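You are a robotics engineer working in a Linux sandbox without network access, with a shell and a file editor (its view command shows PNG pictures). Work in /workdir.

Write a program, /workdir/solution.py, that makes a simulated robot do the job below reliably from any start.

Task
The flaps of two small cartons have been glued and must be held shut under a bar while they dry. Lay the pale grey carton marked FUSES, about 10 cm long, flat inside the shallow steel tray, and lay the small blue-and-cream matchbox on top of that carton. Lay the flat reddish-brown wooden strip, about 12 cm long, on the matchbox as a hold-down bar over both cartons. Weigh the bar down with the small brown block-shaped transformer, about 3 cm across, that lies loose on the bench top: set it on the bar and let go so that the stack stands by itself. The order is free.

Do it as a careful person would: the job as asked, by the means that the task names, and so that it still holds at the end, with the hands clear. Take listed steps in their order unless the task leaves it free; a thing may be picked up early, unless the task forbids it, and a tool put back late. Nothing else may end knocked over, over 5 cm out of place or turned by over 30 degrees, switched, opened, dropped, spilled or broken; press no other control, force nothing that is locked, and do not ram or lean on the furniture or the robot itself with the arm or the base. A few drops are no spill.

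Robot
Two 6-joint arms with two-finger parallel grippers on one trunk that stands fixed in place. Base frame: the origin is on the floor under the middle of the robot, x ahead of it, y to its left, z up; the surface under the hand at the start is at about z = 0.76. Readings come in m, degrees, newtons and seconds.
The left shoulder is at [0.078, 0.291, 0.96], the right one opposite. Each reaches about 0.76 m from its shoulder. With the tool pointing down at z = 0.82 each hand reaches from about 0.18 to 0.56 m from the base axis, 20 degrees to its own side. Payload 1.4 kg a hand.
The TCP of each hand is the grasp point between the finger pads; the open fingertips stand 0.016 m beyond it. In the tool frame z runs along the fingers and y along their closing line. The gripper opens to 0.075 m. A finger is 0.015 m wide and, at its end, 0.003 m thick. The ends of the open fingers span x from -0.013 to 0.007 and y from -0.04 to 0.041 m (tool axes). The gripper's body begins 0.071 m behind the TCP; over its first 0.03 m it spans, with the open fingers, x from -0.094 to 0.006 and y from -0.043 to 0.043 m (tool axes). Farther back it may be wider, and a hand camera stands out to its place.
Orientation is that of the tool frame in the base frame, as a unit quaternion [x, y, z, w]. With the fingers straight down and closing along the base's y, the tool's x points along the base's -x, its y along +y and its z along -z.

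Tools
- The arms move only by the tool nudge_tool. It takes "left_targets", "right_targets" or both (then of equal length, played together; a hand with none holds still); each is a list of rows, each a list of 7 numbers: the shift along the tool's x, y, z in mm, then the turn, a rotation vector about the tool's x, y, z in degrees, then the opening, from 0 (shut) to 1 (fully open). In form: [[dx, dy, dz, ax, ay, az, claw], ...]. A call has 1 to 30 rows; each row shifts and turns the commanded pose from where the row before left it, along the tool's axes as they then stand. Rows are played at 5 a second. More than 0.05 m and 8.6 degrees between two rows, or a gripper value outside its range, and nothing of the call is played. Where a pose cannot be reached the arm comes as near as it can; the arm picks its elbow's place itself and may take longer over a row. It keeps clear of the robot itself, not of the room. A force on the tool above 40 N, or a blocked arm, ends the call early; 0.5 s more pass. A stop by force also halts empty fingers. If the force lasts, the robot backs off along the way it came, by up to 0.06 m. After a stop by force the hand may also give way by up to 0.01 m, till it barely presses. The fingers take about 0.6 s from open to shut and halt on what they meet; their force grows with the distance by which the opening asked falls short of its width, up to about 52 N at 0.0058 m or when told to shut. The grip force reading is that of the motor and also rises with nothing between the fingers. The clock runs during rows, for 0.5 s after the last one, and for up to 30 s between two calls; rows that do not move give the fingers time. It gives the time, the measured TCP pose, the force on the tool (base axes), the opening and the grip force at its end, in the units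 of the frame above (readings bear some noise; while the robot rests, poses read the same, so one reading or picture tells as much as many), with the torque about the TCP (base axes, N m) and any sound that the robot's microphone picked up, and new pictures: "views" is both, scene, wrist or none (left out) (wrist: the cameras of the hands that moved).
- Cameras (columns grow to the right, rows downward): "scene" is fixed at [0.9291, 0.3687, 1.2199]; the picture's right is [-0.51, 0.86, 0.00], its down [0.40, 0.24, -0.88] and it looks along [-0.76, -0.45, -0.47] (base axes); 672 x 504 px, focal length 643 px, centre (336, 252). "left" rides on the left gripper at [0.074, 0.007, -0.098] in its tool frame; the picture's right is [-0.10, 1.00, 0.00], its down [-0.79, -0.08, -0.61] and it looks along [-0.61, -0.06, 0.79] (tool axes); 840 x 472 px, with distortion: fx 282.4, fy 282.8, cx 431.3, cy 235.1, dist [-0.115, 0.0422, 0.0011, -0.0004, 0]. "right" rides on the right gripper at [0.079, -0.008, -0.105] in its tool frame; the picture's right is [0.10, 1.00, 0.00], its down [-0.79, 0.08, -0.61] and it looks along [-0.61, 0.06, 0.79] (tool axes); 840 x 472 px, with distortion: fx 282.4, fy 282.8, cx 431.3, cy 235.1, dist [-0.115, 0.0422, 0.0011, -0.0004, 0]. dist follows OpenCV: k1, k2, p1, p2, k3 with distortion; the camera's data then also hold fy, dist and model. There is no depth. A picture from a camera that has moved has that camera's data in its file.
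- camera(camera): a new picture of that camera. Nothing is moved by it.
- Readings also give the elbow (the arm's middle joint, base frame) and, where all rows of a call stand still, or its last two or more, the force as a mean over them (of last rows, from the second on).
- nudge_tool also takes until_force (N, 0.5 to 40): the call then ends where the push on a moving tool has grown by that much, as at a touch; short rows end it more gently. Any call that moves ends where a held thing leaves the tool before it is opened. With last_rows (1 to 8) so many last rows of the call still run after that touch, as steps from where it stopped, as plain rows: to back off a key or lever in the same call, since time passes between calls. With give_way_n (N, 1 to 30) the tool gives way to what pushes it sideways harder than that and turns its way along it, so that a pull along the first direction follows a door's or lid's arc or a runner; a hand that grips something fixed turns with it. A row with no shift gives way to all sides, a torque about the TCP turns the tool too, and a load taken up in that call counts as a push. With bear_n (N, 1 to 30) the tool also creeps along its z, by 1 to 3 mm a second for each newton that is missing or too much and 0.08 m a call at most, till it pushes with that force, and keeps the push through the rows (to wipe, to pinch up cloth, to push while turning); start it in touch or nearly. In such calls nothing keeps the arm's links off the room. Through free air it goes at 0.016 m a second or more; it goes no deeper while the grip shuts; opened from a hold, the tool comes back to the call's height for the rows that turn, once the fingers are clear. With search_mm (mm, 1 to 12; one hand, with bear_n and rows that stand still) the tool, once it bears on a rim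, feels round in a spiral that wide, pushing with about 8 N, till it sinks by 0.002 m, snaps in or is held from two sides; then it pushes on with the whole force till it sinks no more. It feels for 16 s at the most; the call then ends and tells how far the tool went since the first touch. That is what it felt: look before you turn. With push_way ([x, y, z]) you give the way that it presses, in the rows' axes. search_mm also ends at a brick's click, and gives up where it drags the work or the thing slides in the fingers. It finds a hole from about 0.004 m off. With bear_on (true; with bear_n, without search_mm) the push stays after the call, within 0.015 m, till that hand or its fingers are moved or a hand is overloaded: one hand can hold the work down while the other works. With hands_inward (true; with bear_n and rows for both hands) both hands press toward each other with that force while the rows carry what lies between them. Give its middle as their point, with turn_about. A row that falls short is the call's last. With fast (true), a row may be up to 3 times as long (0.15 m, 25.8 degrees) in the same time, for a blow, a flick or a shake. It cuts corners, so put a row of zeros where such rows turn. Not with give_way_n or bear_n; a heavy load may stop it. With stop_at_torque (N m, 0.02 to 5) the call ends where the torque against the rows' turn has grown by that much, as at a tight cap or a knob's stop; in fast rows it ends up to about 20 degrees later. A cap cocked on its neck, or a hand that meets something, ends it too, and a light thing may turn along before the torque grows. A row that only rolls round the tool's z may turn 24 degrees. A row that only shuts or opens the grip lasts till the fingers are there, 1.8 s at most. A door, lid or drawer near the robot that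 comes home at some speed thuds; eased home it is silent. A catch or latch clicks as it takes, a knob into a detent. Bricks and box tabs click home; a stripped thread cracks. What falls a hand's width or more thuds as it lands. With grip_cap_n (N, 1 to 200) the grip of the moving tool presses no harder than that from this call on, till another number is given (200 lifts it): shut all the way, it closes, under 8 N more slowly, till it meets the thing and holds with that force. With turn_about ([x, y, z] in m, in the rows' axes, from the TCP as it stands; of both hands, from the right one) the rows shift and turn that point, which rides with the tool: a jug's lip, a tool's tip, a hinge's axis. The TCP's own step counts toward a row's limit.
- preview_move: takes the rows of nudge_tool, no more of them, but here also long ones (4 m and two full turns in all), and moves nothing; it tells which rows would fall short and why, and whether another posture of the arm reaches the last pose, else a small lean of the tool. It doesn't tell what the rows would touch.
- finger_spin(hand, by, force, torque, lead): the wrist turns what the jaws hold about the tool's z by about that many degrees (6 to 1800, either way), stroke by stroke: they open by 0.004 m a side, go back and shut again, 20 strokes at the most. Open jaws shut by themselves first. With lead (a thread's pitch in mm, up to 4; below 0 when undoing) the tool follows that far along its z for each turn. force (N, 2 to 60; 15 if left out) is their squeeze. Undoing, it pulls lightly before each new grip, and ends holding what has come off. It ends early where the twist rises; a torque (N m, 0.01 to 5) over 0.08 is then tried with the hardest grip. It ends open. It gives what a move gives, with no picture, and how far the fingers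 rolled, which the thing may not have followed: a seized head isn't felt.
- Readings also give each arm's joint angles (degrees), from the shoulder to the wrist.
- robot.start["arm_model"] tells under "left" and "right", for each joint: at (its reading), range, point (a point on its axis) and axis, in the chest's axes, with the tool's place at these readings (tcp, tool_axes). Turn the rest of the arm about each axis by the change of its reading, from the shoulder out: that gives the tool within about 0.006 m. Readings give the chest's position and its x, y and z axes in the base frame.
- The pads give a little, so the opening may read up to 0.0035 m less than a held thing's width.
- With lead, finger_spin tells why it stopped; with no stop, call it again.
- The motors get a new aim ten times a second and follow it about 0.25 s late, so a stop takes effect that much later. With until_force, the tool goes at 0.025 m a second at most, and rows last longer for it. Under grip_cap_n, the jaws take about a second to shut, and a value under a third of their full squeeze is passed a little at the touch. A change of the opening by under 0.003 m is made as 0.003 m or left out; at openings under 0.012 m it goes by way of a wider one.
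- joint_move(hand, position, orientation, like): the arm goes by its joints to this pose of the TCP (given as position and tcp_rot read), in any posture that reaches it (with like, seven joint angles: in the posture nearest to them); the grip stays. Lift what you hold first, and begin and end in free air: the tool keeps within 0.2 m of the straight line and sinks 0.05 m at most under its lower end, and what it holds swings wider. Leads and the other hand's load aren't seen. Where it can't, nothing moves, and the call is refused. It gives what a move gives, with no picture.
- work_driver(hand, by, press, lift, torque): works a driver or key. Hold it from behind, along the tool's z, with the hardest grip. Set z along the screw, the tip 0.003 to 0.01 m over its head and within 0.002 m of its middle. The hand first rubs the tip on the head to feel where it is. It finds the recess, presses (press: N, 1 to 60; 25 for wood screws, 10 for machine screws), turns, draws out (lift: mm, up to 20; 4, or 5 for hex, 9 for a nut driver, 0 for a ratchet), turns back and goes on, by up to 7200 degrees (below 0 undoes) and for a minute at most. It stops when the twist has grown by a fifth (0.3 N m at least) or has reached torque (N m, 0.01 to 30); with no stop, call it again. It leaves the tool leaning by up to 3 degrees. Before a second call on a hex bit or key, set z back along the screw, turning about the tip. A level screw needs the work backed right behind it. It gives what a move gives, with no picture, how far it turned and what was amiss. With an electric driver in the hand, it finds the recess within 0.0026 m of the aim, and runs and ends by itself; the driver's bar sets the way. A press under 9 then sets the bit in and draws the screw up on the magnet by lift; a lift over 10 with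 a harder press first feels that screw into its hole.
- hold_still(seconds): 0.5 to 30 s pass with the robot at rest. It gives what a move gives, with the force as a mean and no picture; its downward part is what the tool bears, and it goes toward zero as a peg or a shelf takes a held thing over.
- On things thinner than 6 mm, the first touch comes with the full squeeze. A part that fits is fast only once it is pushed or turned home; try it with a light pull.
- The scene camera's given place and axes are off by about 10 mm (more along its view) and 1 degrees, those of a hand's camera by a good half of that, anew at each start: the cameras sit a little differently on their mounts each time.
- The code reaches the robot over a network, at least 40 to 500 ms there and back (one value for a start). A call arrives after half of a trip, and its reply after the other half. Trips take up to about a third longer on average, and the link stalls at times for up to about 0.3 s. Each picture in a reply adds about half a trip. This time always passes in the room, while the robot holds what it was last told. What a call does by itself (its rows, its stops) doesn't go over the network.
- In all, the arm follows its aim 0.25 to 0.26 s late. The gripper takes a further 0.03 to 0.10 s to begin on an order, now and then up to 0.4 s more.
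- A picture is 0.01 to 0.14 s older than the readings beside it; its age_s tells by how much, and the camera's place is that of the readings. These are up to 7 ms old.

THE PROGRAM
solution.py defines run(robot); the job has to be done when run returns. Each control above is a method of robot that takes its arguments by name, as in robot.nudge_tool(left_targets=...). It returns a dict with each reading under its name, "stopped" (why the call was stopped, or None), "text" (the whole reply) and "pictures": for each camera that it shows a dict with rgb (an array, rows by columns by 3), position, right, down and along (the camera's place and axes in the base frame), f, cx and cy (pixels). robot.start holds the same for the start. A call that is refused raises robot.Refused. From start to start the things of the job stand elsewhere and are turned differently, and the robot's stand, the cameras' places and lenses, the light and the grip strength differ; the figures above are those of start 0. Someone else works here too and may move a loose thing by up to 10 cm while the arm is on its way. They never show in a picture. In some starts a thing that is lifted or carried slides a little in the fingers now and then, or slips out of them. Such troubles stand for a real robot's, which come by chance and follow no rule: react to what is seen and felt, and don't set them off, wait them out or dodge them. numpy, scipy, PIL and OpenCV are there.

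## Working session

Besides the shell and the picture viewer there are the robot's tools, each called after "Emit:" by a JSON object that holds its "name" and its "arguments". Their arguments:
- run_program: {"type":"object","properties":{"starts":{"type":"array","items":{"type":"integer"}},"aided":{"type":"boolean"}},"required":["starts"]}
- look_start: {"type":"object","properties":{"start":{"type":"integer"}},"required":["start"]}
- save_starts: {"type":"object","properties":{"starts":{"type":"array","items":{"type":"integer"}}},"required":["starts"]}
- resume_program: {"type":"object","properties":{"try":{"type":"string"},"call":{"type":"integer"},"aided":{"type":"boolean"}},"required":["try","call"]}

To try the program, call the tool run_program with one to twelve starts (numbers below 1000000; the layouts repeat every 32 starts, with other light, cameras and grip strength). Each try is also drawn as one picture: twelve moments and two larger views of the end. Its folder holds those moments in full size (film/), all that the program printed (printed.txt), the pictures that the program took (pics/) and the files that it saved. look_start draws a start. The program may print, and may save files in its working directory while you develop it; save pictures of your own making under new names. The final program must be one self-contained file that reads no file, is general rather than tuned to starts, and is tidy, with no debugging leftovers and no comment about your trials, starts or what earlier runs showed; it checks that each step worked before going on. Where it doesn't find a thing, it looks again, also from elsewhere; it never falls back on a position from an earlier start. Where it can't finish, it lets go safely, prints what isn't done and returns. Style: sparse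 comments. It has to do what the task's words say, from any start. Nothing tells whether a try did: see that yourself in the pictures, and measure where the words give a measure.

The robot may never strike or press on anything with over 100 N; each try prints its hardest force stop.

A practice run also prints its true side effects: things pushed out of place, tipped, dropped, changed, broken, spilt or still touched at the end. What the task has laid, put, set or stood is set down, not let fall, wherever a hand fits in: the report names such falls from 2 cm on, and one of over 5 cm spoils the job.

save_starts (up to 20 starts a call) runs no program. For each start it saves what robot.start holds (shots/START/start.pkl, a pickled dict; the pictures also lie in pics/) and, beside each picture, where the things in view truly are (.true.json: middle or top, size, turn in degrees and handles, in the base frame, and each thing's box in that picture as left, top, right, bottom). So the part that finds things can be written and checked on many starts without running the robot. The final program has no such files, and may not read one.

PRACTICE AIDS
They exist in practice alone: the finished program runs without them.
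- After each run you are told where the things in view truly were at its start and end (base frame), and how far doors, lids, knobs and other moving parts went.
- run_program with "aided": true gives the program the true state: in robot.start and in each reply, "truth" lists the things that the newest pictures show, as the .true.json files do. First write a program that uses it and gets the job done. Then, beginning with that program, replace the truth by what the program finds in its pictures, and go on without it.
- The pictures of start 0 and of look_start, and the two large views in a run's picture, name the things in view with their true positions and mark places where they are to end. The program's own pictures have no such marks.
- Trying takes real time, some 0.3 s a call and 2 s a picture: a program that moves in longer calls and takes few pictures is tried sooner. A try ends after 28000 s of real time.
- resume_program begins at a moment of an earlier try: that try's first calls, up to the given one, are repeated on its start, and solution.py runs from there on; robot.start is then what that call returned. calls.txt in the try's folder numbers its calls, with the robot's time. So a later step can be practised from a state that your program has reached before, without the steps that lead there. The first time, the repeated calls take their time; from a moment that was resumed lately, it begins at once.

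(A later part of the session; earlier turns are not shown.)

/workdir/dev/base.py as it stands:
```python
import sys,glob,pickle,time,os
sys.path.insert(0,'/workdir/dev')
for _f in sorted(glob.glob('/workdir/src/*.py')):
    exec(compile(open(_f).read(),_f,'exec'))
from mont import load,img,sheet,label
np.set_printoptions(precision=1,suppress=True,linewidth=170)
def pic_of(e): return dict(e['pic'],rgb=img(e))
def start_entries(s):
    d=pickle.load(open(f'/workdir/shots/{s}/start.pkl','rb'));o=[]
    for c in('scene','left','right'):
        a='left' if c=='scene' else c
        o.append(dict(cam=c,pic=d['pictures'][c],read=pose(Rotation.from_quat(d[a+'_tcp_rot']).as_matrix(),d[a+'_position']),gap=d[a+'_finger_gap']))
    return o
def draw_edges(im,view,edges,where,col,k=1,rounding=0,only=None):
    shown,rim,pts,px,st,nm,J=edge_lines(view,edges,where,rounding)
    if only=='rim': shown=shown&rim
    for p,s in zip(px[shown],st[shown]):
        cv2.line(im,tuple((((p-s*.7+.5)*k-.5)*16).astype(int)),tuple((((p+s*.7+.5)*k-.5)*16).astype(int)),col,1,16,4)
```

```bash
cd /workdir; cat src/d_plan.py src/e_belief.py
```

```text
# ---------------------------------------------------------------- planning

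SHOULDER_PLATE = (pose(pos=[0.0, 0.0, 0.828]), (0.325, 0.88, 0.07))
TALL_SIDE = (pose(turn(2, -12 * DEG), [0.47, -0.62, 0.93]), (0.5, 0.5, 0.34))
CLUTTER_TOP = BENCH + 0.025
TIP_CLEARANCE, GRIP_DEPTH, JAW_ROOM = 0.0038, 0.013, 0.011


def solids(name, where):
    """A thing as boxes."""
    x, y, z = SIZES[name]
    if name != "tray":
        return [(where, (x, y, z))]
    parts = [([0, 0, (TRAY_FLOOR - z) / 2], (x, y, TRAY_FLOOR))]
    for sign in (-1, 1):
        parts += [([sign * (x - TRAY_WALL) / 2, 0, 0], (TRAY_WALL, y, z)),
                  ([0, sign * (y - TRAY_WALL) / 2, 0], (x, TRAY_WALL, z))]
    return [(where @ pose(pos=offset), size) for offset, size in parts]


def clearances(arm, tcp, balls, boxes, floor=BENCH):
    """Per TCP pose: the room left to the boxes, the floor, the robot's trunk and the tall things at the side."""
    links = arm_shape(arm.base, arm.joints(tcp))[1]
    links = np.concatenate([links, (links[:, :1] + links[:, 1:2]) / 2], 1)
    points = np.concatenate([carry(tcp, balls[:, :3]), links], 1)
    radii = np.r_[balls[:, 3], 0.05, 0.05, 0.06, 0.04]
    trunk, side, *rooms = [(box_distance(points, *box) - radii).min(-1) for box in [SHOULDER_PLATE, TALL_SIDE, *boxes]]
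    return np.min([trunk, *rooms], 0), (points[..., 2] - radii).min(-1) - floor, trunk, side


def pose_cost(arm, tcp, gap, boxes, rise):
    """How awkward it is to work at these poses and to rise straight up from them."""
    readings = np.stack([tcp, tcp @ inverse(arm.error)])
    slack, limit = np.minimum(arm.margins(readings), arm.margins(raised(readings, rise)))
    cost = np.mean(8 * np.exp(-np.maximum(slack, 0) / 0.015) + 3 * np.exp(-np.maximum(limit, 0) / (6 * DEG)), 0)
    cost[limit[0] < 2 * DEG] = np.inf
    good = np.isfinite(cost)
    if good.any():
        balls = hand_balls(gap)
        room, _, trunk, side = clearances(arm, tcp[good], balls, boxes)
        trunk = np.minimum(trunk, clearances(arm, raised(tcp[good], 0.035), balls, [])[2])
        body = np.minimum(*clearances(arm, tcp[good], balls[balls[:, 2] < -0.04], boxes)[:2])
        sight = box_distance(carry(tcp[good], SIGHT_LINE), *SHOULDER_PLATE).min(-1)
        extra = (4 * np.exp(-room / 0.003) + 6 * np.exp(-body / 0.008) + 8 * np.exp(-trunk / 0.008)
                 + (np.maximum(0.03 - side, 0) / 0.025) ** 2 + 6 * np.exp(-np.maximum(sight, 0) / 0.008))
        cost[good] += np.where((room < 0) | (body < 0.002) | (trunk < 0.004), np.inf, extra)
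    return cost


def upright(where, size):
    """The same box with its axes renamed so that z points most nearly up."""
    k = np.abs(where[2, :3]).argmax()
    order = [(k + 1) % 3, (k + 2) % 3, k]
    rot = where[:3, :3][:, order]
    if rot[2, 2] < 0:
        rot = rot * [1, -1, -1]
    return pose(rot, where[:3, 3]), np.array(size)[order]


def tip_pose(point, yaw, lean):
    """TCP poses that put the pads over a point and the lowest corner of the fingertips at its height."""
    rot = tool_axes(yaw, lean)
    tips = finger_points(0.0, FINGER[:1, 0]).reshape(-1, 3)
    pos = point - rot @ PAD
    pos[..., 2] = point[2] - (rot[..., 2, :] @ tips.T).min(-1)
    return pose(rot, pos)


def top_of(name, where):
    """The height of the face that bears other things."""
    height = upright(where, SIZES[name])[1][2]
    return where[2, 3] + (TRAY_FLOOR - height / 2 if name == "tray" else height / 2)


def twists(name):
    """The turns against its seat that a thing may be given, with their costs."""
    if name == "carton":
        angles = np.array([0, -4, 4, 180, 176, 184]) * DEG
        return angles, np.abs(wrap(angles, np.pi)) / (2 * DEG)
    angles = np.arange(0, 360, 15) * DEG
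    off, square = np.abs(wrap(angles, np.pi)), np.abs(wrap(angles, np.pi / 2))
    weight = {"matchbox": 1.5, "strip": 4.0, "transformer": 0.6}[name]
    return angles, weight * (np.sqrt(off) + (0 if name == "strip" else np.sqrt(square)))


def grasps(arms, frame, size, boxes):
    """Every way to take an upright box from above, as dicts with a cost."""
    leans = np.arange(-45, 51, 5) * DEG
    point = frame[:3, 3] + max(TIP_CLEARANCE - size[2] / 2, size[2] / 2 - GRIP_DEPTH) * UP
    found = []
    for arm, quarter in itertools.product(arms, range(4)):
        width = size[1 - quarter % 2]
        if width > FULL_GAP - 0.01:
            continue
        tcp = tip_pose(point, np.full(len(leans), heading(frame) + quarter * np.pi / 2), leans)
        gaps = [min(FULL_GAP, width + 2 * room) for room in (JAW_ROOM, 0.007, 0.004)]
        costs = np.array([pose_cost(arm, tcp, gap, boxes, 0.015) + 1.2 * i for i, gap in enumerate(gaps)])
        for i, lean in enumerate(leans):
            cost = costs[:, i].min() + ((lean + 5 * DEG) / (25 * DEG)) ** 2 + 15 * width
            if np.isfinite(cost):
                found.append(dict(arm=arm, holds=inverse(tcp[i]) @ frame, width=width,
                                  gap=gaps[costs[:, i].argmin()], cost=cost))
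    return found


def set_down(grasp, name, spot, boxes, turns):
    """The cheapest turn for a held thing at a spot, and its cost."""
    angles, costs = turns
    tcp = spot @ pose(turn(2, angles)) @ inverse(grasp["holds"])
    costs = costs + pose_cost(grasp["arm"], tcp, grasp["width"] + 0.008, boxes, 0.03 if name == "carton" else 0.015)
    return angles[costs.argmin()], costs.min()


def best_grasp(options, name, spot, boxes, turns):
    """The grasp that is cheapest together with setting the thing down at the spot."""
    best, lowest = None, np.inf
    for option in sorted(options, key=lambda o: o["cost"]):
        if option["cost"] >= lowest:
            break
        cost = option["cost"] + set_down(option, name, spot, boxes, turns)[1]
        if cost < lowest:
            best, lowest = option, cost
    return best


def best_pull(arms, frame, size, ways, boxes, whim):
    """The cheapest way to set the shut fingertips on an upright box and draw it along one of the ways."""
    swings, leans = np.mgrid[-75:76:25, -45:46:15].reshape(2, -1) * DEG
    body, best = carry(frame, box_points(size, 0.01)), None
    for rank, way in enumerate(ways):
        swept = body + np.linspace(0.3, 1, 6)[:, None, None] * way
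        room = min([box_distance(swept, *box).min() for box in boxes], default=1)
        if room < 0.002:
            continue
        lead = np.min(np.maximum(size[:2] / 2 - 0.009, 0) / (np.abs(unit(way) @ frame[:3, :2]) + 0.01))
        point = frame[:3, 3] + lead * unit(way) + size[2] / 2 * UP
        for arm in arms:
            tcp = tip_pose(point, np.arctan2(*(point - arm.base)[1::-1]) + swings, leans)
            costs = sum(pose_cost(arm, end, 0.0, boxes, 0.015) for end in (tcp, shifted(tcp, way)))
            costs += (leans / (30 * DEG)) ** 2 + 0.3 * np.abs(swings) + 0.3 * rank + 6 * np.exp(-room / 0.012) + whim()
            if costs.min() < (best["cost"] if best else np.inf):
                best = dict(arm=arm, holds=inverse(tcp[costs.argmin()]) @ frame, way=way, cost=costs.min())
    return best


def route(arm, goal, balls, boxes):
    """Stations of the lowest way to the goal that clears the bench and what lies on it."""
    start = arm.read
    best, lowest = [goal], np.inf
    heights = (0, 0.015, 0.03, 0.05, 0.08, 0.13)
    starts, goals = ({height: arm.above(end, height) for height in heights} for end in (start, goal))
    for first, second in sorted(itertools.product(heights, heights), key=sum):
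        a, b = starts[first], goals[second]
        qa, qb = arm.joints(a), arm.joints(b)
        path = arm.tcp(qa + np.linspace(0, 1, 24)[:, None] * (qb - qa))
        room, above, _, side = clearances(arm, path, balls, boxes, CLUTTER_TOP)
        lack = max(0.016 - min(room.min(), above.min()), 0) + 0.2 * max(min(side[0], side[-1], 0.03) - side.min(), 0)
        cost = first + second + 30 * lack
        if cost < lowest:
            best, lowest = [a] * bool(first) + [b] * bool(second) + [goal], cost
        if cost == first + second:
            break
    return best
# ---------------------------------------------------------------- where things are

def spread_of(*sigmas):
    """A covariance from sigmas in mm and degrees."""
    return np.diag((np.array(sigmas) * np.repeat([0.001, DEG], 3)) ** 2)


def level_spread(where, slide, height, tilt, spin):
    """A covariance in a pose's own axes from sigmas along and about the upright."""
    axes = np.kron(np.eye(2), where[:3, :3].T)
    return axes @ spread_of(slide, slide, height, tilt, tilt, spin) @ axes.T


class Belief:
    """A Kalman filter over frames, each given in its parent: hands, cameras and things."""

    def __init__(self, names):
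        self.rows = {name: slice(6 * i, 6 * i + 6) for i, name in enumerate(names)}
        self.spread = np.zeros((6 * len(names),) * 2)
        self.parent, self.mean = {}, {}

    def place(self, name, parent, where, spread=None):
        self.parent[name], self.mean[name] = parent, where
        if spread is not None:
            self.spread[self.rows[name]] = self.spread[:, self.rows[name]] = 0
            self.loosen(name, spread)

    def copy(self):
        twin = Belief(self.rows)
        twin.spread, twin.parent, twin.mean = self.spread.copy(), dict(self.parent), dict(self.mean)
        return twin

    def loosen(self, name, spread):
        self.spread[self.rows[name], self.rows[name]] += spread

    def trace(self, name):
        if name is None:
            return np.eye(4), np.zeros((6, len(self.spread)))
        where, slope = self.trace(self.parent[name])
        slope = step_change(self.mean[name]) @ slope
        if name in self.rows:
            slope[:, self.rows[name]] += np.eye(6)
        return where @ self.mean[name], slope

    def relate(self, name, frame=None):
        """A pose in some frame, and how it moves with the state."""
        (a, slope_a), (b, slope_b) = self.trace(frame), self.trace(name)
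        where = inverse(a) @ b
        return where, slope_b - step_change(where) @ slope_a

    def at(self, name, frame=None):
        return self.relate(name, frame)[0]

    def doubt(self, name, frame=None):
        slope = self.relate(name, frame)[1]
        return slope @ self.spread @ slope.T + 1e-12 * np.eye(6)

    def attach(self, name, parent):
        self.mean[name], slope = self.relate(name, parent)
        self.parent[name] = parent
        change = np.eye(len(self.spread))
        change[self.rows[name]] = slope
        self.spread = change @ self.spread @ change.T

    def learn(self, name, frame, where, information, pull=np.zeros(6)):
        """Take in a measurement of a pose, given as information and pull about `where`."""
        before, step = dict(self.mean), np.zeros(len(self.spread))
        for _ in range(3):
            now, slope = self.relate(name, frame)
            cross = self.spread @ slope.T
            gain = cross @ np.linalg.inv(np.eye(6) + information @ slope @ cross)
            step = gain @ (pull - information @ (step_between(where, now) - slope @ step))
            for key in before.keys() & self.rows.keys():
                self.mean[key] = stepped(before[key], step[self.rows[key]])
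        self.spread -= gain @ information @ cross.T
        self.spread = (self.spread + self.spread.T) / 2

    def wander(self, name, share, spread):
        """Let a frame forget that share of its offset from its parent."""
        keep, rows = np.sqrt(1 - share), self.rows[name]
        self.mean[name] = stepped(np.eye(4), keep * step_between(np.eye(4), self.mean[name]))
        self.spread[rows] *= keep
        self.spread[:, rows] *= keep
        self.loosen(name, share * spread)


HAND_DOUBT = spread_of(6, 6, 5, 2.3, 2.3, 2.6)
MOUNT_DOUBT = spread_of(4, 4, 7, 0.6, 0.6, 0.6)
SCENE_DOUBT = spread_of(10, 10, 18, 1.0, 1.0, 1.0)
ROUGH_DOUBT = spread_of(2.5, 2.5, 2.5, 3, 3, 3)
MODEL_DOUBT = spread_of(0.3, 0.3, 0.3, 0.3, 0.3, 0.3)
SEARCH_LOW, SEARCH_HIGH, SEARCH_STEP = np.array([0.12, -0.42]), np.array([0.78, 0.36]), 0.004
ABSENT, MATCH, SURE = 0.9, 1.25, 1.45
Sighting = collections.namedtuple("Sighting", "where information pull merit seen")


def search_grid(height):
    xs, ys = (np.arange(low, high, SEARCH_STEP) for low, high in zip(SEARCH_LOW, SEARCH_HIGH))
    return np.stack(np.meshgrid(xs, ys, [height], indexing="ij"), -1)[:, :, 0]


class World:
    """What the pictures have shown of the things, the hands and the cameras."""

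    def __init__(self):
        self.belief = Belief(["scene camera", "left", "right", "left camera", "right camera", *STACK])
        self.shapes = {name: Shape(name) for name in STACK}
        self.chance = np.random.default_rng(0)
        self.newest, self.skin = {}, None
        self.finger_fits = collections.Counter()
        self.casts = collections.defaultdict(list)
        self.last_place = dict.fromkeys(STACK, WORK_MIDDLE)
        self.bare = np.zeros(search_grid(BENCH).shape[:2], np.float32)

    def __contains__(self, name):
        return name in self.belief.mean

    def __getitem__(self, name):
        return self.belief.at(name)

    def boxes(self, but=None):
        return [box for name in STACK if name in self and name != but for box in solids(name, self[name])]

    def borne_by(self, name):
        """The things that rest on this one, directly or not."""
        direct = [other for other in STACK if self.belief.parent.get(other) == name]
        return direct + [upper for other in direct for upper in self.borne_by(other)]

    def lying(self, name):
        return upright(self[name], SIZES[name])

    def forget(self, name):
        if name in self:
            self.last_place[name] = self[name][:3, 3]
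        for other in STACK:
            if self.belief.parent.get(other) == name:
                self.belief.attach(other, None)
        self.belief.mean.pop(name, None)
        self.belief.parent.pop(name, None)

    def held(self):
        return [name for name in STACK if self.belief.parent.get(name) in ("left", "right")]

    def follow(self, hand, reading):
        """Move a hand to its reading; the farther it went, the less is known of the reading's error."""
        if hand not in self:
            self.belief.place(hand, hand + " reading", np.eye(4), HAND_DOUBT)
        else:
            step = step_between(self.belief.mean[hand + " reading"], reading)
            way = np.linalg.norm(step[:3]) / 0.15 + np.linalg.norm(step[3:]) / 1.5
            self.belief.wander(hand, min(0.03 * min(20 * way, 1) + 0.45 * way ** 2, 0.6), HAND_DOUBT)
        self.belief.place(hand + " reading", None, reading)

    def take_in(self, camera, picture, hand, gap):
        """A picture made ready for matching, with the working hand blanked out."""
        view = self.newest[camera] = View(picture)
        view.frame = camera + " camera"
        if camera == "scene" and view.frame in self:
            self.belief.loosen(view.frame, 0.003 * SCENE_DOUBT)
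        elif camera == "scene":
            self.belief.place(view.frame, None, view.stated, SCENE_DOUBT)
< truncated lines 325-334 >
...], share ** 3 + 1e-9])
        casts = np.array(self.casts[camera])
        bench[1:] = np.average(casts[:, :2], 0, casts[:, 2])
        view.interpret(bench)
        return view

    def fit_fingers(self, view, hand, gap):
        """Find how the camera sits on its mount from the dark outline of the fingers."""
        edges = finger_edges(gap)
        where = expected = self.belief.at(hand, view.frame)
        spread = self.belief.doubt(hand, view.frame)
        shown, rim, points, _, _, normals, _ = edge_lines(view, edges, expected)
        clear = np.arctan2(points[:, 1], points[:, 2]) < 0.4
        outline, light = shown & rim & clear, view.colour[..., 0].copy()

        def contrast(poses):
            pixels, reach = view.project(carry(poses, edges[outline, 0])), 2.5 * normals[outline]
            return 2 * np.clip(look_up(light, pixels + reach) - look_up(light, pixels - reach), -0.2, 0.6).mean((1, 2))

        if not self.finger_fits[hand]:
            where = best_pose(contrast, expected, spread, self.chance)
        where, information, pull, agree = fit_edges(view, edges, where, expected, spread, lambda _: clear, dark=True)
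        good = agree > 0.45 and contrast(where[None])[0] > 0.6
        if good:
            self.belief.learn(hand, view.frame, where, information, pull)
        return int(good)

    def matcher(self, view, name, expected):
        """A function that rates a thing's poses near the expected one, and one that tells which points show."""
        shape = self.shapes[name]
        boxes = [(box, np.array(size) + (0.005 if other in self.held() else 0.001))
                 for other in STACK if other != name and other in self
                 for box, size in solids(other, self.belief.at(other, view.frame))]
        boxes.append((inverse(self[view.frame]) @ SHOULDER_PLATE[0], SHOULDER_PLATE[1]))

        def unhidden(points):
            return ~np.any([points[:, 2] < 0.03] + [behind(points, *box) for box in boxes], 0)

        edges, spots = (unhidden(carry(expected, samples[:, 0])) for samples in (shape.rough, shape.spots))
        outline = shape.rater(view, edges, spots)
        if name not in self.held() or view.frame != self.skin.frame:
            return outline, unhidden
        pattern = self.skin.rater(view)
        return lambda poses: outline(poses) + 1.5 * np.maximum(pattern(poses), 0) ** 2, unhidden

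    def share_in_view(self, view, name, where, unhidden):
        shown, _, points, pixels, steps = edge_lines(view, self.shapes[name].fine, where)[:5]
        length = np.linalg.norm(steps, axis=1) * shown
        return length @ (unhidden(points) * look_up(view.free, pixels)[:, 0]) / (length.sum() + 1e-9)

    def sight(self, view, name, expected, spread, tries=1200):
        """The best match of a thing near a pose in the camera's frame."""
        shape = self.shapes[name]
        rate, unhidden = self.matcher(view, name, expected)
        where = best_pose(rate, expected, spread, self.chance, tries)
        where, information, pull, agree = fit_edges(view, shape.fine, where, expected, spread, unhidden,
                                                    shape.rounding, shape.bright_line)
        soften = np.linalg.inv(np.eye(6) + information @ MODEL_DOUBT * (6 if name == "tray" else 1))
        return Sighting(where, soften @ information, soften @ pull, float(rate(where[None])[0] + agree),
                        self.share_in_view(view, name, where, unhidden))

    def from_above(self, view, kind, grid):
        points = carry(inverse(self[view.frame]), grid.reshape(-1, 3)).reshape(grid.shape)
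        return look_up(view.shares[kind] * view.free, view.project(points))[..., 0] * (points[..., 2] > 0.05)

    def bare_spots(self, name):
        """Places on the bench that were seen to be bare and have room for a thing and the fingers."""
        grid, reach = search_grid(BENCH), np.hypot(*SIZES[name][:2]) / 2
        room = cv2.distanceTransform(np.pad(blur(self.bare, 1.5) > 0.4, 1).astype(np.uint8), cv2.DIST_L2, 5)[1:-1, 1:-1]
        spots = grid[::4, ::4][room[::4, ::4] * SEARCH_STEP > reach + 0.01]
        apart = np.min([box_distance(spots, *box) for box in self.boxes(name)] + [np.ones(len(spots))], 0)
        return spots[apart > reach + 0.02]

    def candidates(self, view, name, height, count):
        """Places at a height where a patch of the thing's colour and size shows."""
        grid = search_grid(height)
        plane = self.from_above(view, name, grid)
        radius = 0.3 * np.sqrt(SIZES[name][0] * SIZES[name][1]) / SEARCH_STEP
        patch = blur(plane, radius) - blur(plane, 2.2 * radius)
        peaks = (patch == cv2.dilate(patch, np.ones((7, 7)))) & (patch > 0.04)
        return grid[peaks][np.argsort(-patch[peaks])[:count]]

    def slack(self, name, amount):
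        """How a thing may have moved, by about that many mm and degrees: in the jaws, or on what bears it."""
        hand = self.belief.parent[name]
        if name not in self.held():
            return level_spread(self[name], amount, 0.05, 0.05, amount)
        axes = np.kron(np.eye(2), self.belief.at(name, hand)[:3, :3].T)
        return axes @ spread_of(0.8 * amount, 0.1, 0.8 * amount, 0.2, 1.2 * amount, 0.2) @ axes.T

    def in_view(self, view):
        """The things that should show large enough to be matched, the largest first."""
        sizes = {}
        for name in STACK:
            if name in self:
                where = self.belief.at(name, view.frame)
                size = view.focal[0] * np.sqrt(SIZES[name][0] * SIZES[name][1]) / np.linalg.norm(where[:3, 3])
                if size > 18 and self.share_in_view(view, name, where, self.matcher(view, name, where)[1]) > 0.2:
                    sizes[name] = size
        return sorted(sizes, key=sizes.get, reverse=True)

    def rough_fit(self, view, names, hand):
        """A copy of the belief that is drawn to where these things, taken together, match best.

        If that takes a larger error of the hand than was thought possible, the belief allows for it.
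        """
        if not names:
            return self.belief.copy()
        expected, slopes = map(np.array, zip(*(self.belief.relate(name, view.frame) for name in names)))
        rates = [self.matcher(view, name, where)[0] for name, where in zip(names, expected)]
        slope = np.concatenate(slopes)

        def rate(poses):
            return sum(each(poses[:, i]) for i, each in enumerate(rates)) / len(rates) ** 0.5

        best = best_pose(rate, expected, slope @ self.belief.spread @ slope.T, self.chance, 800)
        for share in (0.5, 3) if hand else ():
            looser = self.belief.copy()
            looser.loosen(hand, share * HAND_DOUBT)
            wider = best_pose(rate, expected, slope @ looser.spread @ slope.T, self.chance)
            if rate(wider[None]) > max(rate(best[None]) + 0.25, 0.7 * len(rates) ** 0.5):
                self.belief, best = looser, wider
        guide = self.belief.copy()
        for name, where in zip(names, best):
            guide.learn(name, view.frame, where, np.linalg.inv(ROUGH_DOUBT))
        return guide

    def track(self, view, among, steady, hand=None):
        """Match known things, of which the steady ones can't have moved far.

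        Returns those that were found and those that should show but don't.
        """
        found, missing = set(), set()
        names = [name for name in self.in_view(view) if name in among]
        for name in names:
            self.belief.loosen(name, self.slack(name, 1.0 if name in self.held() else 0.3))
        guide = self.rough_fit(view, [name for name in names if name in steady], hand)

        def match(name, amount):
            spread = guide.doubt(name, view.frame) + self.slack(name, amount)
            return self.sight(view, name, guide.at(name, view.frame), spread, 1200 if amount > 3 else 400)

        for name in sorted(names, key=lambda name: (name not in steady, -match(name, 0).merit)):
            best, moved = match(name, 0), 0
            if best.seen < 0.25:
                continue
            for amount in (2,) if name in steady else (8, 18):
                wider = match(name, amount)
                if wider.merit > max(best.merit + 0.15, SURE) and wider.seen > 0.4:
                    best, moved = wider, amount
                if best.merit > SURE:
                    break
            if best.merit > MATCH:
                for belief in (guide, self.belief):
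                    belief.loosen(name, self.slack(name, moved))
                    belief.learn(name, view.frame, best.where, best.information, best.pull)
                found.add(name)
            elif best.merit < ABSENT and best.seen > 0.5:
                missing.add(name)
        return found, missing

    def check(self, views):
        """Track the hold, then the whole scene, then what is near the hand; returns each round's verdicts."""
        wrist, scene = views
        held, hand = self.held(), self.belief.parent[wrist.frame]
        hold = self.track(wrist, held, ())
        far = self.track(scene, STACK, held, hand)
        for name in held:
            wrist.cover(carry(self.belief.at(name, wrist.frame), box_points(SIZES[name], 1)), 3)
        return hold, far, self.track(wrist, set(STACK) - set(held), far[0], None if far[0] & set(held) else hand)

    def guesses(self, view, name, tumbled):
        """Where a thing might lie: what bears it, its pose, the spread of that, and how unlikely it is."""
        size = np.array(SIZES[name])
        stances = [(np.eye(3), size[2], 0.0)]
        if tumbled:
            stances += [(turn(0, np.pi / 2), size[1], 0.2)] + [(turn(1, np.pi / 2), size[0], 0.3)] * int(size[0] < 0.06)
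        for rot, height, odd in stances:
            for spot in self.candidates(view, name, BENCH + height / 2, 5):
                where = pose(rot, spot)
                yield None, where, level_spread(where, 3 + 80 * size[0], 0.1, 0.1, 45), odd
                if tumbled and not odd:
                    yield None, raised(where, 0.01), level_spread(where, 3 + 80 * size[0], 8, 12, 45), 0.35
            for below in STACK[:-1] if tumbled else ():
                if below in self and below != name and below not in self.borne_by(name) + self.held():
                    where = pose(rot, [*self[below][:2, 3], top_of(below, self[below]) + height / 2])
                    yield below, where, level_spread(where, 200 * SIZES[below][0], 0.3, 0.3, 45), odd

    def seek(self, views, name, tumbled=False):
        """Search the pictures for a thing whose place is unknown; the match has to hold in all that show it."""
        before, trials = self.belief, []
        last = self[name][:3, 3] if name in self else self.last_place[name]

        def weigh(view):
            expected, spread = self.belief.at(name, view.frame), self.belief.doubt(name, view.frame)
            seen = self.sight(view, name, expected, spread)
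            if seen.merit > ABSENT:
                seen = max(seen, self.sight(view, name, seen.where, spread), key=lambda sighting: sighting.merit)
            if seen.seen < 0.35:
                return 0.0
            if seen.merit > MATCH:
                self.belief.learn(name, view.frame, seen.where, seen.information, seen.pull)
                self.belief.loosen(name, self.slack(name, 3))
            return max(seen.merit - SURE, -0.3) * min(1.0, 0.3 + seen.seen)

        for view in views:
            for below, where, spread, odd in list(self.guesses(view, name, tumbled)):
                self.belief = before.copy()
                self.belief.place(name, below, inverse(self.belief.at(below)) @ where, spread)
                evidence = weigh(view)
                if evidence > -0.1 and not self.clashes(name):
                    evidence += sum(weigh(other) for other in views if other is not view)
                    astray = max(np.linalg.norm((self[name][:3, 3] - last)[:2]) - 0.2, 0)
                    trials.append((evidence - odd - 2 * astray, self.belief))
                self.belief = before
        evidence, best = max(trials, key=lambda trial: trial[0], default=(0.0, None))
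        if evidence > 0.05:
            self.belief = best
        return evidence > 0.05

    def take_stock(self, views, tumbled):
        """Check all things against the pictures, and search for those that aren't where they were."""
        found, missing = (set().union(*sets) for sets in zip(*self.check(views)))
        wanted = [name for name in STACK if name not in self
                  or name in missing and not {name, *self.borne_by(name)} & {*found, *self.held()}]
        for name in 2 * wanted:
            if name not in found and self.seek(views, name, tumbled):
                found.add(name)
        for name in wanted:
            if not found & {name, *self.borne_by(name)}:
                self.forget(name)
        for view in views:
            self.bare = np.maximum(self.bare, self.from_above(view, "bench", search_grid(BENCH)))
        return found

    def clashes(self, name):
        """Whether a thing would fill the same room as another."""
        points = np.concatenate([carry(box, box_points(size, 0.008)) for box, size in solids(name, self[name])])
        spared = [name, *self.borne_by(name), *self.held()]
        return any((box_distance(points, *box) < -0.004).mean() > 0.1 for other in STACK
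                   if other in self and other not in spared for box in solids(other, self[other]))

    def shove(self, name, way):
        """A thing is being drawn that way over the bench."""
        where = shifted(self[name], way)
        self.belief.place(name, None, where, level_spread(where, 10, 0.3, 0.3, 10))

    def grip(self, name, hand):
        """The jaws have shut on a thing: it lies square and central between them."""
        view = self.newest[hand]
        self.skin = Skin(view, name, self.belief.at(name, view.frame))
        self.belief.attach(name, hand)
        where = self.belief.mean[name]
        across = np.abs(where[1, :3]).argmax()
        square = Rotation.align_vectors([0, np.sign(where[1, across]), 0], where[:3, across])[0].as_matrix()
        self.belief.mean[name] = pose(square @ where[:3, :3], where[:3, 3] * [1, 0, 1])
        axes = np.kron(np.eye(2), self.belief.mean[name][:3, :3].T)
        self.belief.place(name, hand, self.belief.mean[name], axes @ spread_of(2.5, 0.7, 2.5, 1.5, 3, 1.5) @ axes.T)

    def release(self, name, below):
        """The jaws have opened: the thing lies level on another one or on the bench."""
        where = self[name]
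        frame, size = self.lying(name)
        floor = top_of(below, self[below]) if below else BENCH
        level = pose(turn(2, heading(frame)), [*where[:2, 3], floor + size[2] / 2]) @ inverse(frame) @ where
        self.belief.place(name, below, inverse(self.belief.at(below)) @ level, level_spread(level, 3, 0.3, 0.3, 3))
```

```bash
cd /workdir; cat src/f_job.py
```

```text
# ---------------------------------------------------------------- the job

ANY_TURN = (np.arange(0, 360, 20) * DEG, np.zeros(18))
BOTH_REACH = np.array([0.42, -0.03, BENCH])


def under(name):
    return STACK[STACK.index(name) - 1]


class Job:
    """Builds the stack from the bottom up, and mends whatever goes wrong on the way."""

    def __init__(self, robot):
        self.rig, self.world = Rig(robot), World()
        self.failures, self.settings, self.drags = (collections.Counter() for _ in range(3))
        self.arm = self.rig.arms[0]
        self.width, self.handled, self.searches = 0.0, False, 0

    # looking

    def views(self):
        """New pictures from the working hand and from the fixed camera."""
        self.rig.call("hold_still", seconds=0.5)
        pictures = {camera: self.rig.picture(camera) for camera in (self.arm.name, "scene")}
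        self.world.follow(self.arm.name, self.arm.read)
        return [self.world.take_in(*item, self.arm.name, self.arm.gap) for item in pictures.items()]

    def look(self, *needed):
        """Update from new pictures; tells whether one of the needed things showed where it should."""
        self.check_grip()
        verdicts = self.world.check(self.views())
        self.arm.error = self.world.belief.mean[self.arm.name]
        if any(missing & set(needed) and not found & set(needed) for found, missing in verdicts):
            raise Upset(f"the {needed[0]} is not where it was")
        return any(found & set(needed) for found, _ in verdicts)

    def survey(self, arm, point, height):
        """Look at a place from above, and at the whole bench with the fixed camera."""
        self.use(arm)
        way = unit((point - arm.base) * [1, 1, 0])
        place = [*(point - 0.6 * height * way)[:2], BENCH + height]
        self.travel(pose(tool_axes(np.arctan2(way[1], way[0]), 5 * DEG), place))
        return self.world.take_stock(self.views(), self.handled)

    def search(self, name):
        """Look for a thing from a place not tried lately."""
        if self.searches == 6:
            raise Unfinished(f"the {name} was not found")
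        point = self.world.last_place[name] + [[0, 0, 0], [0, 0, 0], [0.05, 0.13, 0], [-0.12, -0.1, 0],
                                               [0.1, -0.08, 0], [-0.1, 0.05, 0]][self.searches]
        arm = self.arm if self.world.held() else self.rig.arms[(self.searches + int(point[1] < -0.12)) % 2]
        height = 0.24 if self.searches < 2 else 0.17
        self.searches += 1
        self.survey(arm, np.clip(point, [0.3, -0.2, 0], [0.65, 0.2, 1]), height)
        if name in self.world:
            self.searches = 0

    # moving

    def use(self, arm):
        """Work with this arm, the other one parked."""
        for other in self.rig.arms:
            if other is not arm:
                other.park()
        self.arm = arm
        self.world.follow(arm.name, arm.read)

    def hand(self):
        """Where the working hand truly is."""
        self.world.follow(self.arm.name, self.arm.read)
        return self.world[self.arm.name]

    def aim(self, tcp, stiff=0.05):
        """The reading at which the working hand truly has this pose."""
        return self.arm.within_reach(tcp @ inverse(self.world.belief.mean[self.arm.name]), stiff)

    def travel(self, tcp):
        balls, held = hand_balls(self.arm.claw * FULL_GAP if not self.world.held() else self.arm.gap), None
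        for held in self.world.held():
            points = carry(self.world.belief.mean[held], box_points(SIZES[held]))
            balls = np.vstack([balls, np.c_[points, np.zeros(len(points))]])
        self.arm.go(*route(self.arm, self.aim(tcp, 0.1), balls, self.world.boxes(held)))

    def line_up(self, target, height, needed):
        """Come to rest that high over the target, as the hand's camera sees it."""
        planned = target()
        self.travel(raised(planned, height + 0.035))
        self.arm.anchor()
        seen = self.look(*needed)
        for attempt in range(4):
            change = step_between(planned, target())
            if np.linalg.norm(change[:3]) > 0.025 or np.linalg.norm(change[3:]) > 15 * DEG:
                raise Upset("things have moved since the step was planned")
            self.arm.arrive(self.aim(raised(target(), height)), again=attempt > 0)
            seen |= self.look(*needed)
            off = np.linalg.norm((self.hand() - target())[:2, 3])
            spin = abs(step_between(self.hand(), target())[5])
            if off < 0.002 + 0.0005 * attempt and spin < (2 + attempt) * DEG:
                break
        if off > 0.006 or (needed and not seen):
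            raise Upset("the hand could not be lined up")

    def lower(self, target, needed, past=0.0, leeway=0.0):
        """Sink to the target, and see that the hand got there."""
        for _ in range(2):
            arrived = self.arm.descend(self.aim(raised(target(), -past)))
            self.look(*needed)
            off = (self.hand() - target())[:3, 3]
            if off[2] + min(past, 0) < 0.0025 or not arrived:
                break
        if off[2] > 0.006 + leeway or np.linalg.norm(off[:2]) > 0.007 + leeway / 2:
            raise Upset("the hand did not come down where it should")

    def rise(self, height):
        start = self.arm.read
        self.arm.go(self.arm.above(start, 0.01), self.arm.above(start, 0.022), self.arm.above(start, height), step=0.012)

    def check_grip(self):
        for name in self.world.held():
            if abs(self.arm.gap - self.width) > 0.005:
                self.world.forget(name)
                raise Upset(f"the {name} slipped out")

    # the state of the stack

    def seat(self, name):
        """Where a thing belongs: on the middle of the one below, along the carton or the bar."""
        below = under(name)
        along = self.world.lying("carton" if name == "strip" else below)[0]
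        height = top_of(below, self.world[below]) + self.world.lying(name)[1][2] / 2
        return pose(turn(2, heading(along)), [*self.world[below][:2, 3], height])

    def flat(self, name):
        size = self.world.lying(name)[1]
        return size[2] == min(size) or name == "transformer"

    def seated(self, name):
        if name not in self.world or under(name) not in self.world:
            return False
        frame, size = self.world.lying(name)
        off = inverse(self.seat(name)) @ frame
        if abs(off[2, 3]) > 0.004 or off[2, 2] < np.cos(5 * DEG) or not self.flat(name):
            return False
        if name == "carton":
            return bool(np.all(np.abs(carry(off, box_points(size, 1))[:, :2]) < np.array(SIZES["tray"][:2]) / 2 + 0.001))
        leeway = 0.016 if self.world.borne_by(name) else min(0.007 + 0.002 * self.settings[name], 0.012)
        return np.linalg.norm(off[:2, 3]) < leeway

    def next_thing(self):
        return next((name for name in STACK[1:] if name in self.world.held() or not self.seated(name)), None)

    def lying_over(self, name, frame, size, margin):
        """The highest of the things not yet stacked that reach over this box."""
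        column = raised(frame, size[2] / 2 + 0.05), (size[0] + margin, size[1] + margin, 0.106)
        over = [other for other in STACK[STACK.index(self.next_thing()):] if other != name and other in self.world
                and (box_distance(carry(self.world[other], box_points(SIZES[other], 0.006)), *column) < 0).any()]
        return max(over, key=lambda other: self.world[other][2, 3], default=None)

    def in_the_way(self, name):
        size = self.world.lying(name)[1]
        return self.lying_over(name, raised(self.seat(name), -size[2]), size, 0.004)

    def destinations(self, name):
        """Where to put a thing, best first: its seat if that is ready, else bare places on the bench."""
        if name == self.next_thing() and under(name) in self.world and self.flat(name) and not self.in_the_way(name):
            yield under(name), lambda: self.seat(name), twists(name)
        spots = self.world.bare_spots(name) + [0, 0, self.world.lying(name)[1][2] / 2]
        costs = np.linalg.norm(spots - BOTH_REACH, axis=1)
        costs += 0.3 * (np.linalg.norm((spots - self.world[name][:3, 3])[:, :2], axis=1) < 0.04)
        for spot in spots[np.argsort(costs)[:60:6]]:
            yield None, lambda spot=spot: pose(pos=spot), ANY_TURN

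    # picking and placing

    def whim(self, name):
        """A random cost that grows with the failures, so that a failed plan isn't simply repeated."""
        return min(self.failures[name], 4) * self.world.chance.random()

    def plan(self, name):
        """The best grasp with a place to set the thing down; None if it has to be dragged first."""
        frame, size = self.world.lying(name)
        if not self.flat(name) and frame[2, 3] - size[2] / 2 < BENCH + 0.003:
            return None
        boxes = self.world.boxes(name)
        options = grasps(self.rig.arms, frame, size, boxes)
        for option in options:
            option["cost"] += self.whim(name)
        plans = (best_grasp(options, name, spot(), boxes, turns) for _, spot, turns in self.destinations(name))
        return next(filter(None, plans), None)

    def ready(self, arm):
        """Work with this arm; False if its camera had to be set up first, so that plans may be stale."""
        if self.world.finger_fits[arm.name]:
            self.use(arm)
            return True
        self.survey(arm, WORK_MIDDLE, 0.2)
        self.world.finger_fits[arm.name] += 1
        return False

    def drag(self, name):
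        """Draw a thing into the open with the fingertips, or pull it over if it stands on edge."""
        frame, size = self.world.lying(name)
        if self.flat(name):
            spots = self.world.bare_spots(name)
            ways = (spots - frame[:3, 3]) * [1, 1, 0]
            lengths = np.linalg.norm(ways, axis=1)
            order = np.argsort(np.linalg.norm(spots - BOTH_REACH, axis=1) + lengths)
            ways = ways[order][(lengths[order] > 0.04) & (lengths[order] < 0.16)][:48:4]
        else:
            ways = np.outer([-1, 1], frame[:3, size[:2].argmin()] * size[2])
        pull = best_pull(self.rig.arms, frame, size, ways, self.world.boxes(name), lambda: self.whim(name))
        if not pull or self.drags[name] > 3:
            raise Unfinished(f"the {name} is out of reach")
        if not self.ready(pull["arm"]):
            return

        def target():
            return self.world.lying(name)[0] @ inverse(pull["holds"])

        self.arm.claw, self.width = 0.0, 0.03
        self.line_up(target, 0.012, [name])
        self.handled = True
        self.lower(target, [name], 0.002)
        self.drags[name] += 1
        self.world.shove(name, pull["way"])
        self.arm.wipe(pull["way"])
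        self.recover()

    def take(self, name):
        if self.settings[name] > 6:
            raise Unfinished(f"the {name} could not be set in its place")
        grasp = self.plan(name)
        if not grasp:
            return self.drag(name)
        if not self.ready(grasp["arm"]):
            return
        self.arm.claw, self.width = grasp["gap"] / FULL_GAP, grasp["width"]
        depth = min(self.world.lying(name)[1][2], GRIP_DEPTH)

        def target():
            return self.world.lying(name)[0] @ inverse(grasp["holds"])

        self.world.belief.loosen(name, self.world.slack(name, 2))
        self.line_up(target, depth + 0.01, [name])
        self.handled = True
        self.lower(target, [name])
        self.arm.set_gap(0, grip_cap_n=GRIP_FORCE)
        if abs(self.arm.gap - self.width) > 0.004:
            raise Upset(f"the fingers did not shut on the {name}")
        self.world.grip(name, self.arm.name)
        self.rise(0.03)
        self.look()

    def put(self, name):
        def holds():
            return inverse(self.world[self.arm.name]) @ self.world.lying(name)[0]

        for below, spot, turns in self.destinations(name):
            grasp = dict(arm=self.arm, holds=holds(), width=self.width)
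            angle, cost = set_down(grasp, name, spot(), self.world.boxes(name), turns)
            if np.isfinite(cost):
                break
        else:
            raise Unfinished(f"there is no place to set the {name} down")

        def target():
            return spot() @ pose(turn(2, angle)) @ inverse(holds())

        needed = STACK[:STACK.index(name)][::-1] if below else []
        self.line_up(target, 0.026 if below == "tray" else 0.011, needed)
        # The fingertips must open clear of the face below, or they would draw it along.
        tips = carry(target(), finger_points(self.width + JAW_ROOM, FINGER[:1, 0]))[..., 2].min()
        room = tips - spot()[2, 3] + self.world.lying(name)[1][2] / 2
        self.lower(target, needed, np.clip(room - 0.0045, -0.002, 0.001), 0.004 * min(self.failures[name], 2))
        self.let_go(name, below)
        self.settings[name] += 1
        self.survey(self.arm, self.world[name][:3, 3], 0.18)

    def let_go(self, name, below):
        self.check_grip()
        self.arm.relax()
        self.hand()
        self.world.release(name, below)
        self.arm.set_gap(self.width + 2 * JAW_ROOM)
        self.rise(0.06)

    def recover(self):
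        """Let go of all but a good hold, draw back and look at everything."""
        try:
            self.check_grip()
        except Upset:
            pass
        if not self.world.held() and self.arm.claw < 0.1:
            self.arm.set_gap(self.width + 2 * JAW_ROOM)
        if not self.arm.parked:
            self.rise(0.03 if self.world.held() else max(0.03, 0.89 - self.arm.read[2, 3]))
            self.arm.anchor()
        self.world.take_stock(self.views(), self.handled)

    def advance(self):
        """Do the next step; True once the stack has been seen to stand with the hands away."""
        name = self.next_thing()
        unknown = [other for other in STACK[:STACK.index(name or STACK[-1]) + 1] if other not in self.world]
        if unknown:
            self.search(unknown[0])
        elif self.world.held():
            self.put(self.world.held()[0])
        elif name:
            name = self.in_the_way(name) or name
            self.take(self.lying_over(name, *self.world.lying(name), -0.004) or name)
        else:
            found = self.survey(self.arm, self.world["tray"][:3, 3], 0.17)
            self.arm.park()
            return STACK[-1] in found and self.next_thing() is None
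        return False

    def work(self):
        upset = False
        for _ in range(60):
            try:
                if upset:
                    self.recover()
                upset = False
                if self.advance():
                    return
            except (Upset, self.rig.robot.Refused) as reason:
                print("Trying again:", reason)
                self.failures[self.next_thing()] += 1
                upset = True
                if max(self.failures.values()) > 10:
                    break
        raise Unfinished("too many attempts failed")

    def give_up(self):
        """Set down whatever is held right where it is, and fold the arms."""
        for name in self.world.held():
            drop = self.world[name][2, 3] - BENCH
            self.arm.descend(raised(self.arm.read, -drop))
            self.let_go(name, None)
        self.arm.park()


def run(robot):
    job = Job(robot)
    try:
        job.work()
    except Unfinished as reason:
        first = job.next_thing() or STACK[-1]
        print(f"Not done: {reason}. Not stacked: {', '.join(STACK[STACK.index(first):])}.")
        try:
            job.give_up()
        except (Upset, robot.Refused) as trouble:
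            print("Could not clear the hand:", trouble)
    else:
        print("Done: the carton, matchbox, strip and transformer stand stacked in the tray.")
```

```bash
cd /workdir; sed -n 155,178p src/e_belief.py; cat dev/hook.py; cat dev/show.py; cat dev/brief.sh; ls dev
```

```text
        """A picture made ready for matching, with the working hand blanked out."""
        view = self.newest[camera] = View(picture)
        view.frame = camera + " camera"
        if camera == "scene" and view.frame in self:
            self.belief.loosen(view.frame, 0.003 * SCENE_DOUBT)
        elif camera == "scene":
            self.belief.place(view.frame, None, view.stated, SCENE_DOUBT)
        elif view.frame not in self:
            self.belief.place(view.frame, hand, inverse(self[hand + " reading"]) @ view.stated, MOUNT_DOUBT)
        if camera == hand and not self.held() and self.finger_fits[hand] < 4:
            self.finger_fits[hand] += self.fit_fingers(view, hand, gap)
        parts = [rings[level:level + 2] for rings in finger_points(gap, FINGER[:, 0]) for level in range(len(rings) - 1)]
        parts += [box_points(size, 1) + middle for size, middle in HAND_BODY[:1 if camera == hand else None]]
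        for part in parts:
            view.cover(carry(self.belief.at(hand, view.frame), part.reshape(-1, 3)), 2.5 if self.finger_fits[hand] else 12)
        bench, share = view.bench_colour(self[view.frame])
        self.casts[camera].append([*bench[1:], share ** 3 + 1e-9])
        casts = np.array(self.casts[camera])
        bench[1:] = np.average(casts[:, :2], 0, casts[:, 2])
        view.interpret(bench)
        return view

    def fit_fingers(self, view, hand, gap):
        """Find how the camera sits on its mount from the dark outline of the fingers."""


# ==== development hooks
import pickle,functools,time,traceback
np.set_printoptions(precision=1,suppress=True,linewidth=200)
_plain_run=run
def run(robot):
    out=open('o.txt','w',buffering=1);LOG=[];MOV=[];P=functools.partial(print,file=out);J=[];TR={}
    TN={'fuse box':'carton','parts tray':'tray','matchbox':'matchbox','wooden offcut':'strip','small transformer':'transformer'}
    def hook(cls,fn,after=None,before=None):
        old=getattr(cls,fn)
        def new(self,*a,**k):
            if before: before(self,*a,**k)
            r=old(self,*a,**k)
            if after: after(self,r,*a,**k)
            return r
        setattr(cls,fn,new)
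    hook(Job,'__init__',lambda s,r,*a:J.append(s))
    T=lambda:'%.0fs #%d'%(J[0].rig.state['time_s'],N[0]);N=[0];TAG=['start'];S={};PT={}
    mm=lambda v:'['+' '.join('%.0f'%x for x in np.asarray(v)*1e3).replace('-0','0')+']'
    def called(s,r,c,**k):
        N[0]+=1
        if r.get('stopped') or 'out of reach' in r['text'] or 'sound' in r['text']: P('   !!',T(),r.get('stopped'),[l for l in r['text'].split('\n') if 'out of reach' in l or 'sound' in l])
        for t in r.get('truth',[]):
            if t['name'] in TN: n=TN[t['name']];TR[n]=(pose(turn(2,(t['yaw']+(0 if n in('tray','strip') else 90))*DEG),t['centre']),t.get('tilt',0))
    hook(Rig,'call',called)
    hook(Arm,'play',lambda s,r,*a,**k:MOV.append(dict(n=N[0],arm=s.name,told=s.told,read=s.read,force=s.rig.state[s.name+'_wrist_force'],tag=TAG[0],gap=s.gap)))
    def taken(s,v,cam,pic,hand,gap):
        LOG.append(dict(cam=cam,hand=hand,pic=dict(pic,rgb=cv2.imencode('.png',pic['rgb'])[1]),gap=gap,read=J[0].arm.read,tag=T()+' '+TAG[0],T=dict(TR),belief=s.belief.copy(),casts=[*s.casts[cam]],fits=dict(s.finger_fits)));v.log=LOG[-1];v.i=len(LOG)-1
    hook(World,'take_in',taken)
    hook(World,'sight',lambda s,r,v,n,*a:S.setdefault(n,[]).append(r))
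    def tracked(s,r,v,*a):
        o=''
        for n,l in S.items():
            if len(l)>1 or n in s.held(): o+=' %s%s %s v%.1f'%(n[:5],'+' if n in r[0] else '-' if n in r[1] else '?','/'.join('%.2f'%x.merit for x in l[1:]),l[0].seen)
        o and P('   .',v.i,v.frame[0],o);v.log['after']=s.belief.copy();v.log['found']=r
    hook(World,'track',tracked,lambda *a:S.clear())
    def sought(s,r,vs,n,*a):
        P('   seek' if J[0].handled or J[0].failures or not r else '   .seek',n,r,*([mm(s[n][:3,3]),'up',s[n][2,:3],'on',s.belief.parent[n]] if r else []),'best',*sorted(['%.2f'%x.merit for x in S.get(n,[]) if x.seen>.35])[::-1][:4],'true',*((mm(TR[n][0][:3,3]),TR[n][1]) if n in TR else ''))
        for v in vs: v.log['after']=s.belief.copy()
    hook(World,'seek',sought,lambda *a:S.clear())
    def stage(fn):
        def b(s,*a):
            TAG[0]=fn+' '+(a[0] if a and isinstance(a[0],str) else '');P('   .'*(fn=='survey')+T(),TAG[0],'@%d'%len(LOG))
        hook(Job,fn,None,b)
    for fn in('take','drag','put','recover','search','survey','give_up'): stage(fn)
    def planned(s,g,n):
        if not g: return
        t=s.world.lying(n)[0]@inverse(g['holds']);P('   plan',g['arm'].name,'lean %.0f'%(np.arcsin(t[2,0])/DEG),'w',g['width'],'gap %.3f cost %.1f'%(g['gap'],g['cost']))
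    hook(Job,'plan',planned)
    def rel(s,n):
        u=under(n)
        return ['rel',mm((s.world[n]-s.world[u])[:3,3])]+(['true',mm((TR[n][0]-TR[u][0])[:3,3])] if n in TR and u in TR else []) if n in s.world and u in s.world else []
    hook(Job,'line_up',lambda s,r,t,h,n:P('   .lined',mm((s.hand()-raised(t(),h))[:3,3]),step_between(t(),s.hand())[3:]/DEG,'E',step_between(np.eye(4),s.world.belief.mean[s.arm.name])*np.repeat([1e3,1/DEG],3),*(rel(s,s.world.held()[0]) if s.world.held() else [])))
    hook(Arm,'descend',lambda s,r,t:P('   .down',T(),r,mm((s.read-t)[:3,3])))
    hook(Job,'lower',lambda s,r,t,*a:P('   low',mm((s.hand()-t())[:3,3]),*(rel(s,s.world.held()[0]) if s.world.held() else [])))
    def looked(s,r,*a):
        for n in s.world.held(): P('   .  holds',mm(s.world.belief.mean[n][:3,3]),'lean %.1f'%(np.arcsin((inverse(s.world[s.arm.name])@s.world.lying(n)[0])[0,2])/DEG),'gap',s.arm.gap)
    hook(Job,'look',looked)
    def placed(s,r,n):
        if under(n) in s.world and n in s.world: P('   placed',s.seated(n),*rel(s,n),'twist %.0f'%(wrap(heading(s.world.lying(n)[0])-heading(s.seat(n)),np.pi)/DEG))
    hook(Job,'put',placed)
    hook(Arm,'wipe',lambda s,r,w:P('   wiped',mm(w),s.name,mm(s.read[:3,3]),'lean %.0f'%(np.arcsin(s.read[2,0])/DEG),s.rig.state[s.name+'_wrist_force']))
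    hook(Upset,'__init__',None,lambda s,m:P('   UPSET',T(),m))
    try: _plain_run(robot)
    except Exception: P(traceback.format_exc());raise
    finally: P(T(),'end');pickle.dump([{k:(vars(v) if isinstance(v,Belief) else v) for k,v in e.items()} for e in LOG],open('log.pkl','wb'));pickle.dump(MOV,open('mov.pkl','wb'))
# python show.py RUN i,j,k [zoom] : beliefs over pictures (red before, green after)
from base import *
def bel(d):
    b=Belief([]);b.__dict__.update(d);return b
SH={n:Shape(n) for n in STACK}
def render(e,k=2,w=420,h=300,before=True,focus=None,raw=False):
    im=img(e);v=View(pic_of(e));cam=e['cam']+' camera'
    A=bel(e.get('after',e['belief']));B=bel(e['belief'])
    if focus is None and e['cam']!='scene': c=v.project(A.at(e['cam'],cam)[:3,3]+A.at(e['cam'],cam)[:3,2]*.02)
    else: c=v.project(A.at(focus or 'tray',cam)[:3,3])
    x0=int(np.clip(c[0]-w/2,0,im.shape[1]-w));y0=int(np.clip(c[1]-h/2,0,im.shape[0]-h))
    im=cv2.resize(im,None,fx=k,fy=k,interpolation=cv2.INTER_CUBIC)
    for b,col in ([(B,(255,60,60))] if before else [])+[(A,(0,255,0))]:
        for n in STACK:
            if n in b.mean and not raw and b.at(n,cam)[2,3]>.03: draw_edges(im,v,SH[n].fine,b.at(n,cam),col,k)
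    return im[int(y0*k):int((y0+h)*k),int(x0*k):int((x0+w)*k)].copy()
if __name__=='__main__':
    L=load(sys.argv[1]);ids=[int(i) for i in sys.argv[2].split(',')];k=float(sys.argv[3]) if len(sys.argv)>3 else 2
    o=sys.argv[4] if len(sys.argv)>4 else ''
    w,h=int(640/k),int(480/k)
    sheet([label(render(L[i],k,w,h,before='b' in o,raw='r' in o,focus=sys.argv[5] if len(sys.argv)>5 else None),'%d %s'%(i,L[i]['tag'])) for i in ids],min(len(ids),2 if len(ids)<5 else 3),'/workdir/out/a.png')
#!/bin/bash
for d in "$@"; do echo -n "== $d"; grep -v '^   \.\|^0s #0' $d/o.txt | sed 's/^\([0-9]*s #[0-9]* \(take\|recover\|search\|end\|give\)\)/@@\1/; s/^ */ |/; s/\(!! .*#[0-9]*\).*held thing left.*/\1 LEFT/; s/UPSET.*held thing left.*//' | tr -d '\n' | sed 's/ |@@/\n/g; s/[0-9]*s #/#/g'; echo; done
aided_main.py
aided_solution.py
base.py
bench1.py
bench1b.py
bench1c.py
brief.sh
col.py
collect.py
crops.py
ed.py
fit_colours.py
fit_finger.py
force_drag.py
fric_main.py
hook.py
kin.py
kin0.py
lab.py
mont.py
mov.py
probe1.py
runs.txt
show.py
showcam.py
stat1.py
summ.py
t_fing0.py
t_hold.py
t_hold2.py
t_job0.py
t_job1.py
t_kin.py
t_look.py
t_m.py
t_park_main.py
t_plan.py
t_pull.py
t_raw.py
t_rim.py
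t_room.py
t_seek.py
t_shares.py
t_shift.py
t_skin.py
t_slips.py
t_tr.py
t_tr2.py
t_tr3.py
tri.py
truecam.py
zoom.py
```

```bash
cd /workdir/dev; export OMP_NUM_THREADS=1 OPENBLAS_NUM_THREADS=1; head -c 3500 ../runs/019_start66/printed.txt; python show.py 019_start66 0,1,3,2,15,16 1.5 b tray
```

```text
Trying again: the tray is not where it was
Trying again: the tray is not where it was
Trying again: the tray is not where it was
Trying again: the tray is not where it was
Trying again: the tray is not where it was
Trying again: the tray is not where it was
Trying again: the tray is not where it was
Trying again: the tray is not where it was
Trying again: the tray is not where it was
Trying again: the tray is not where it was
Trying again: the tray is not where it was
Not done: too many attempts failed. Not stacked: carton, matchbox, strip, transformer.
```

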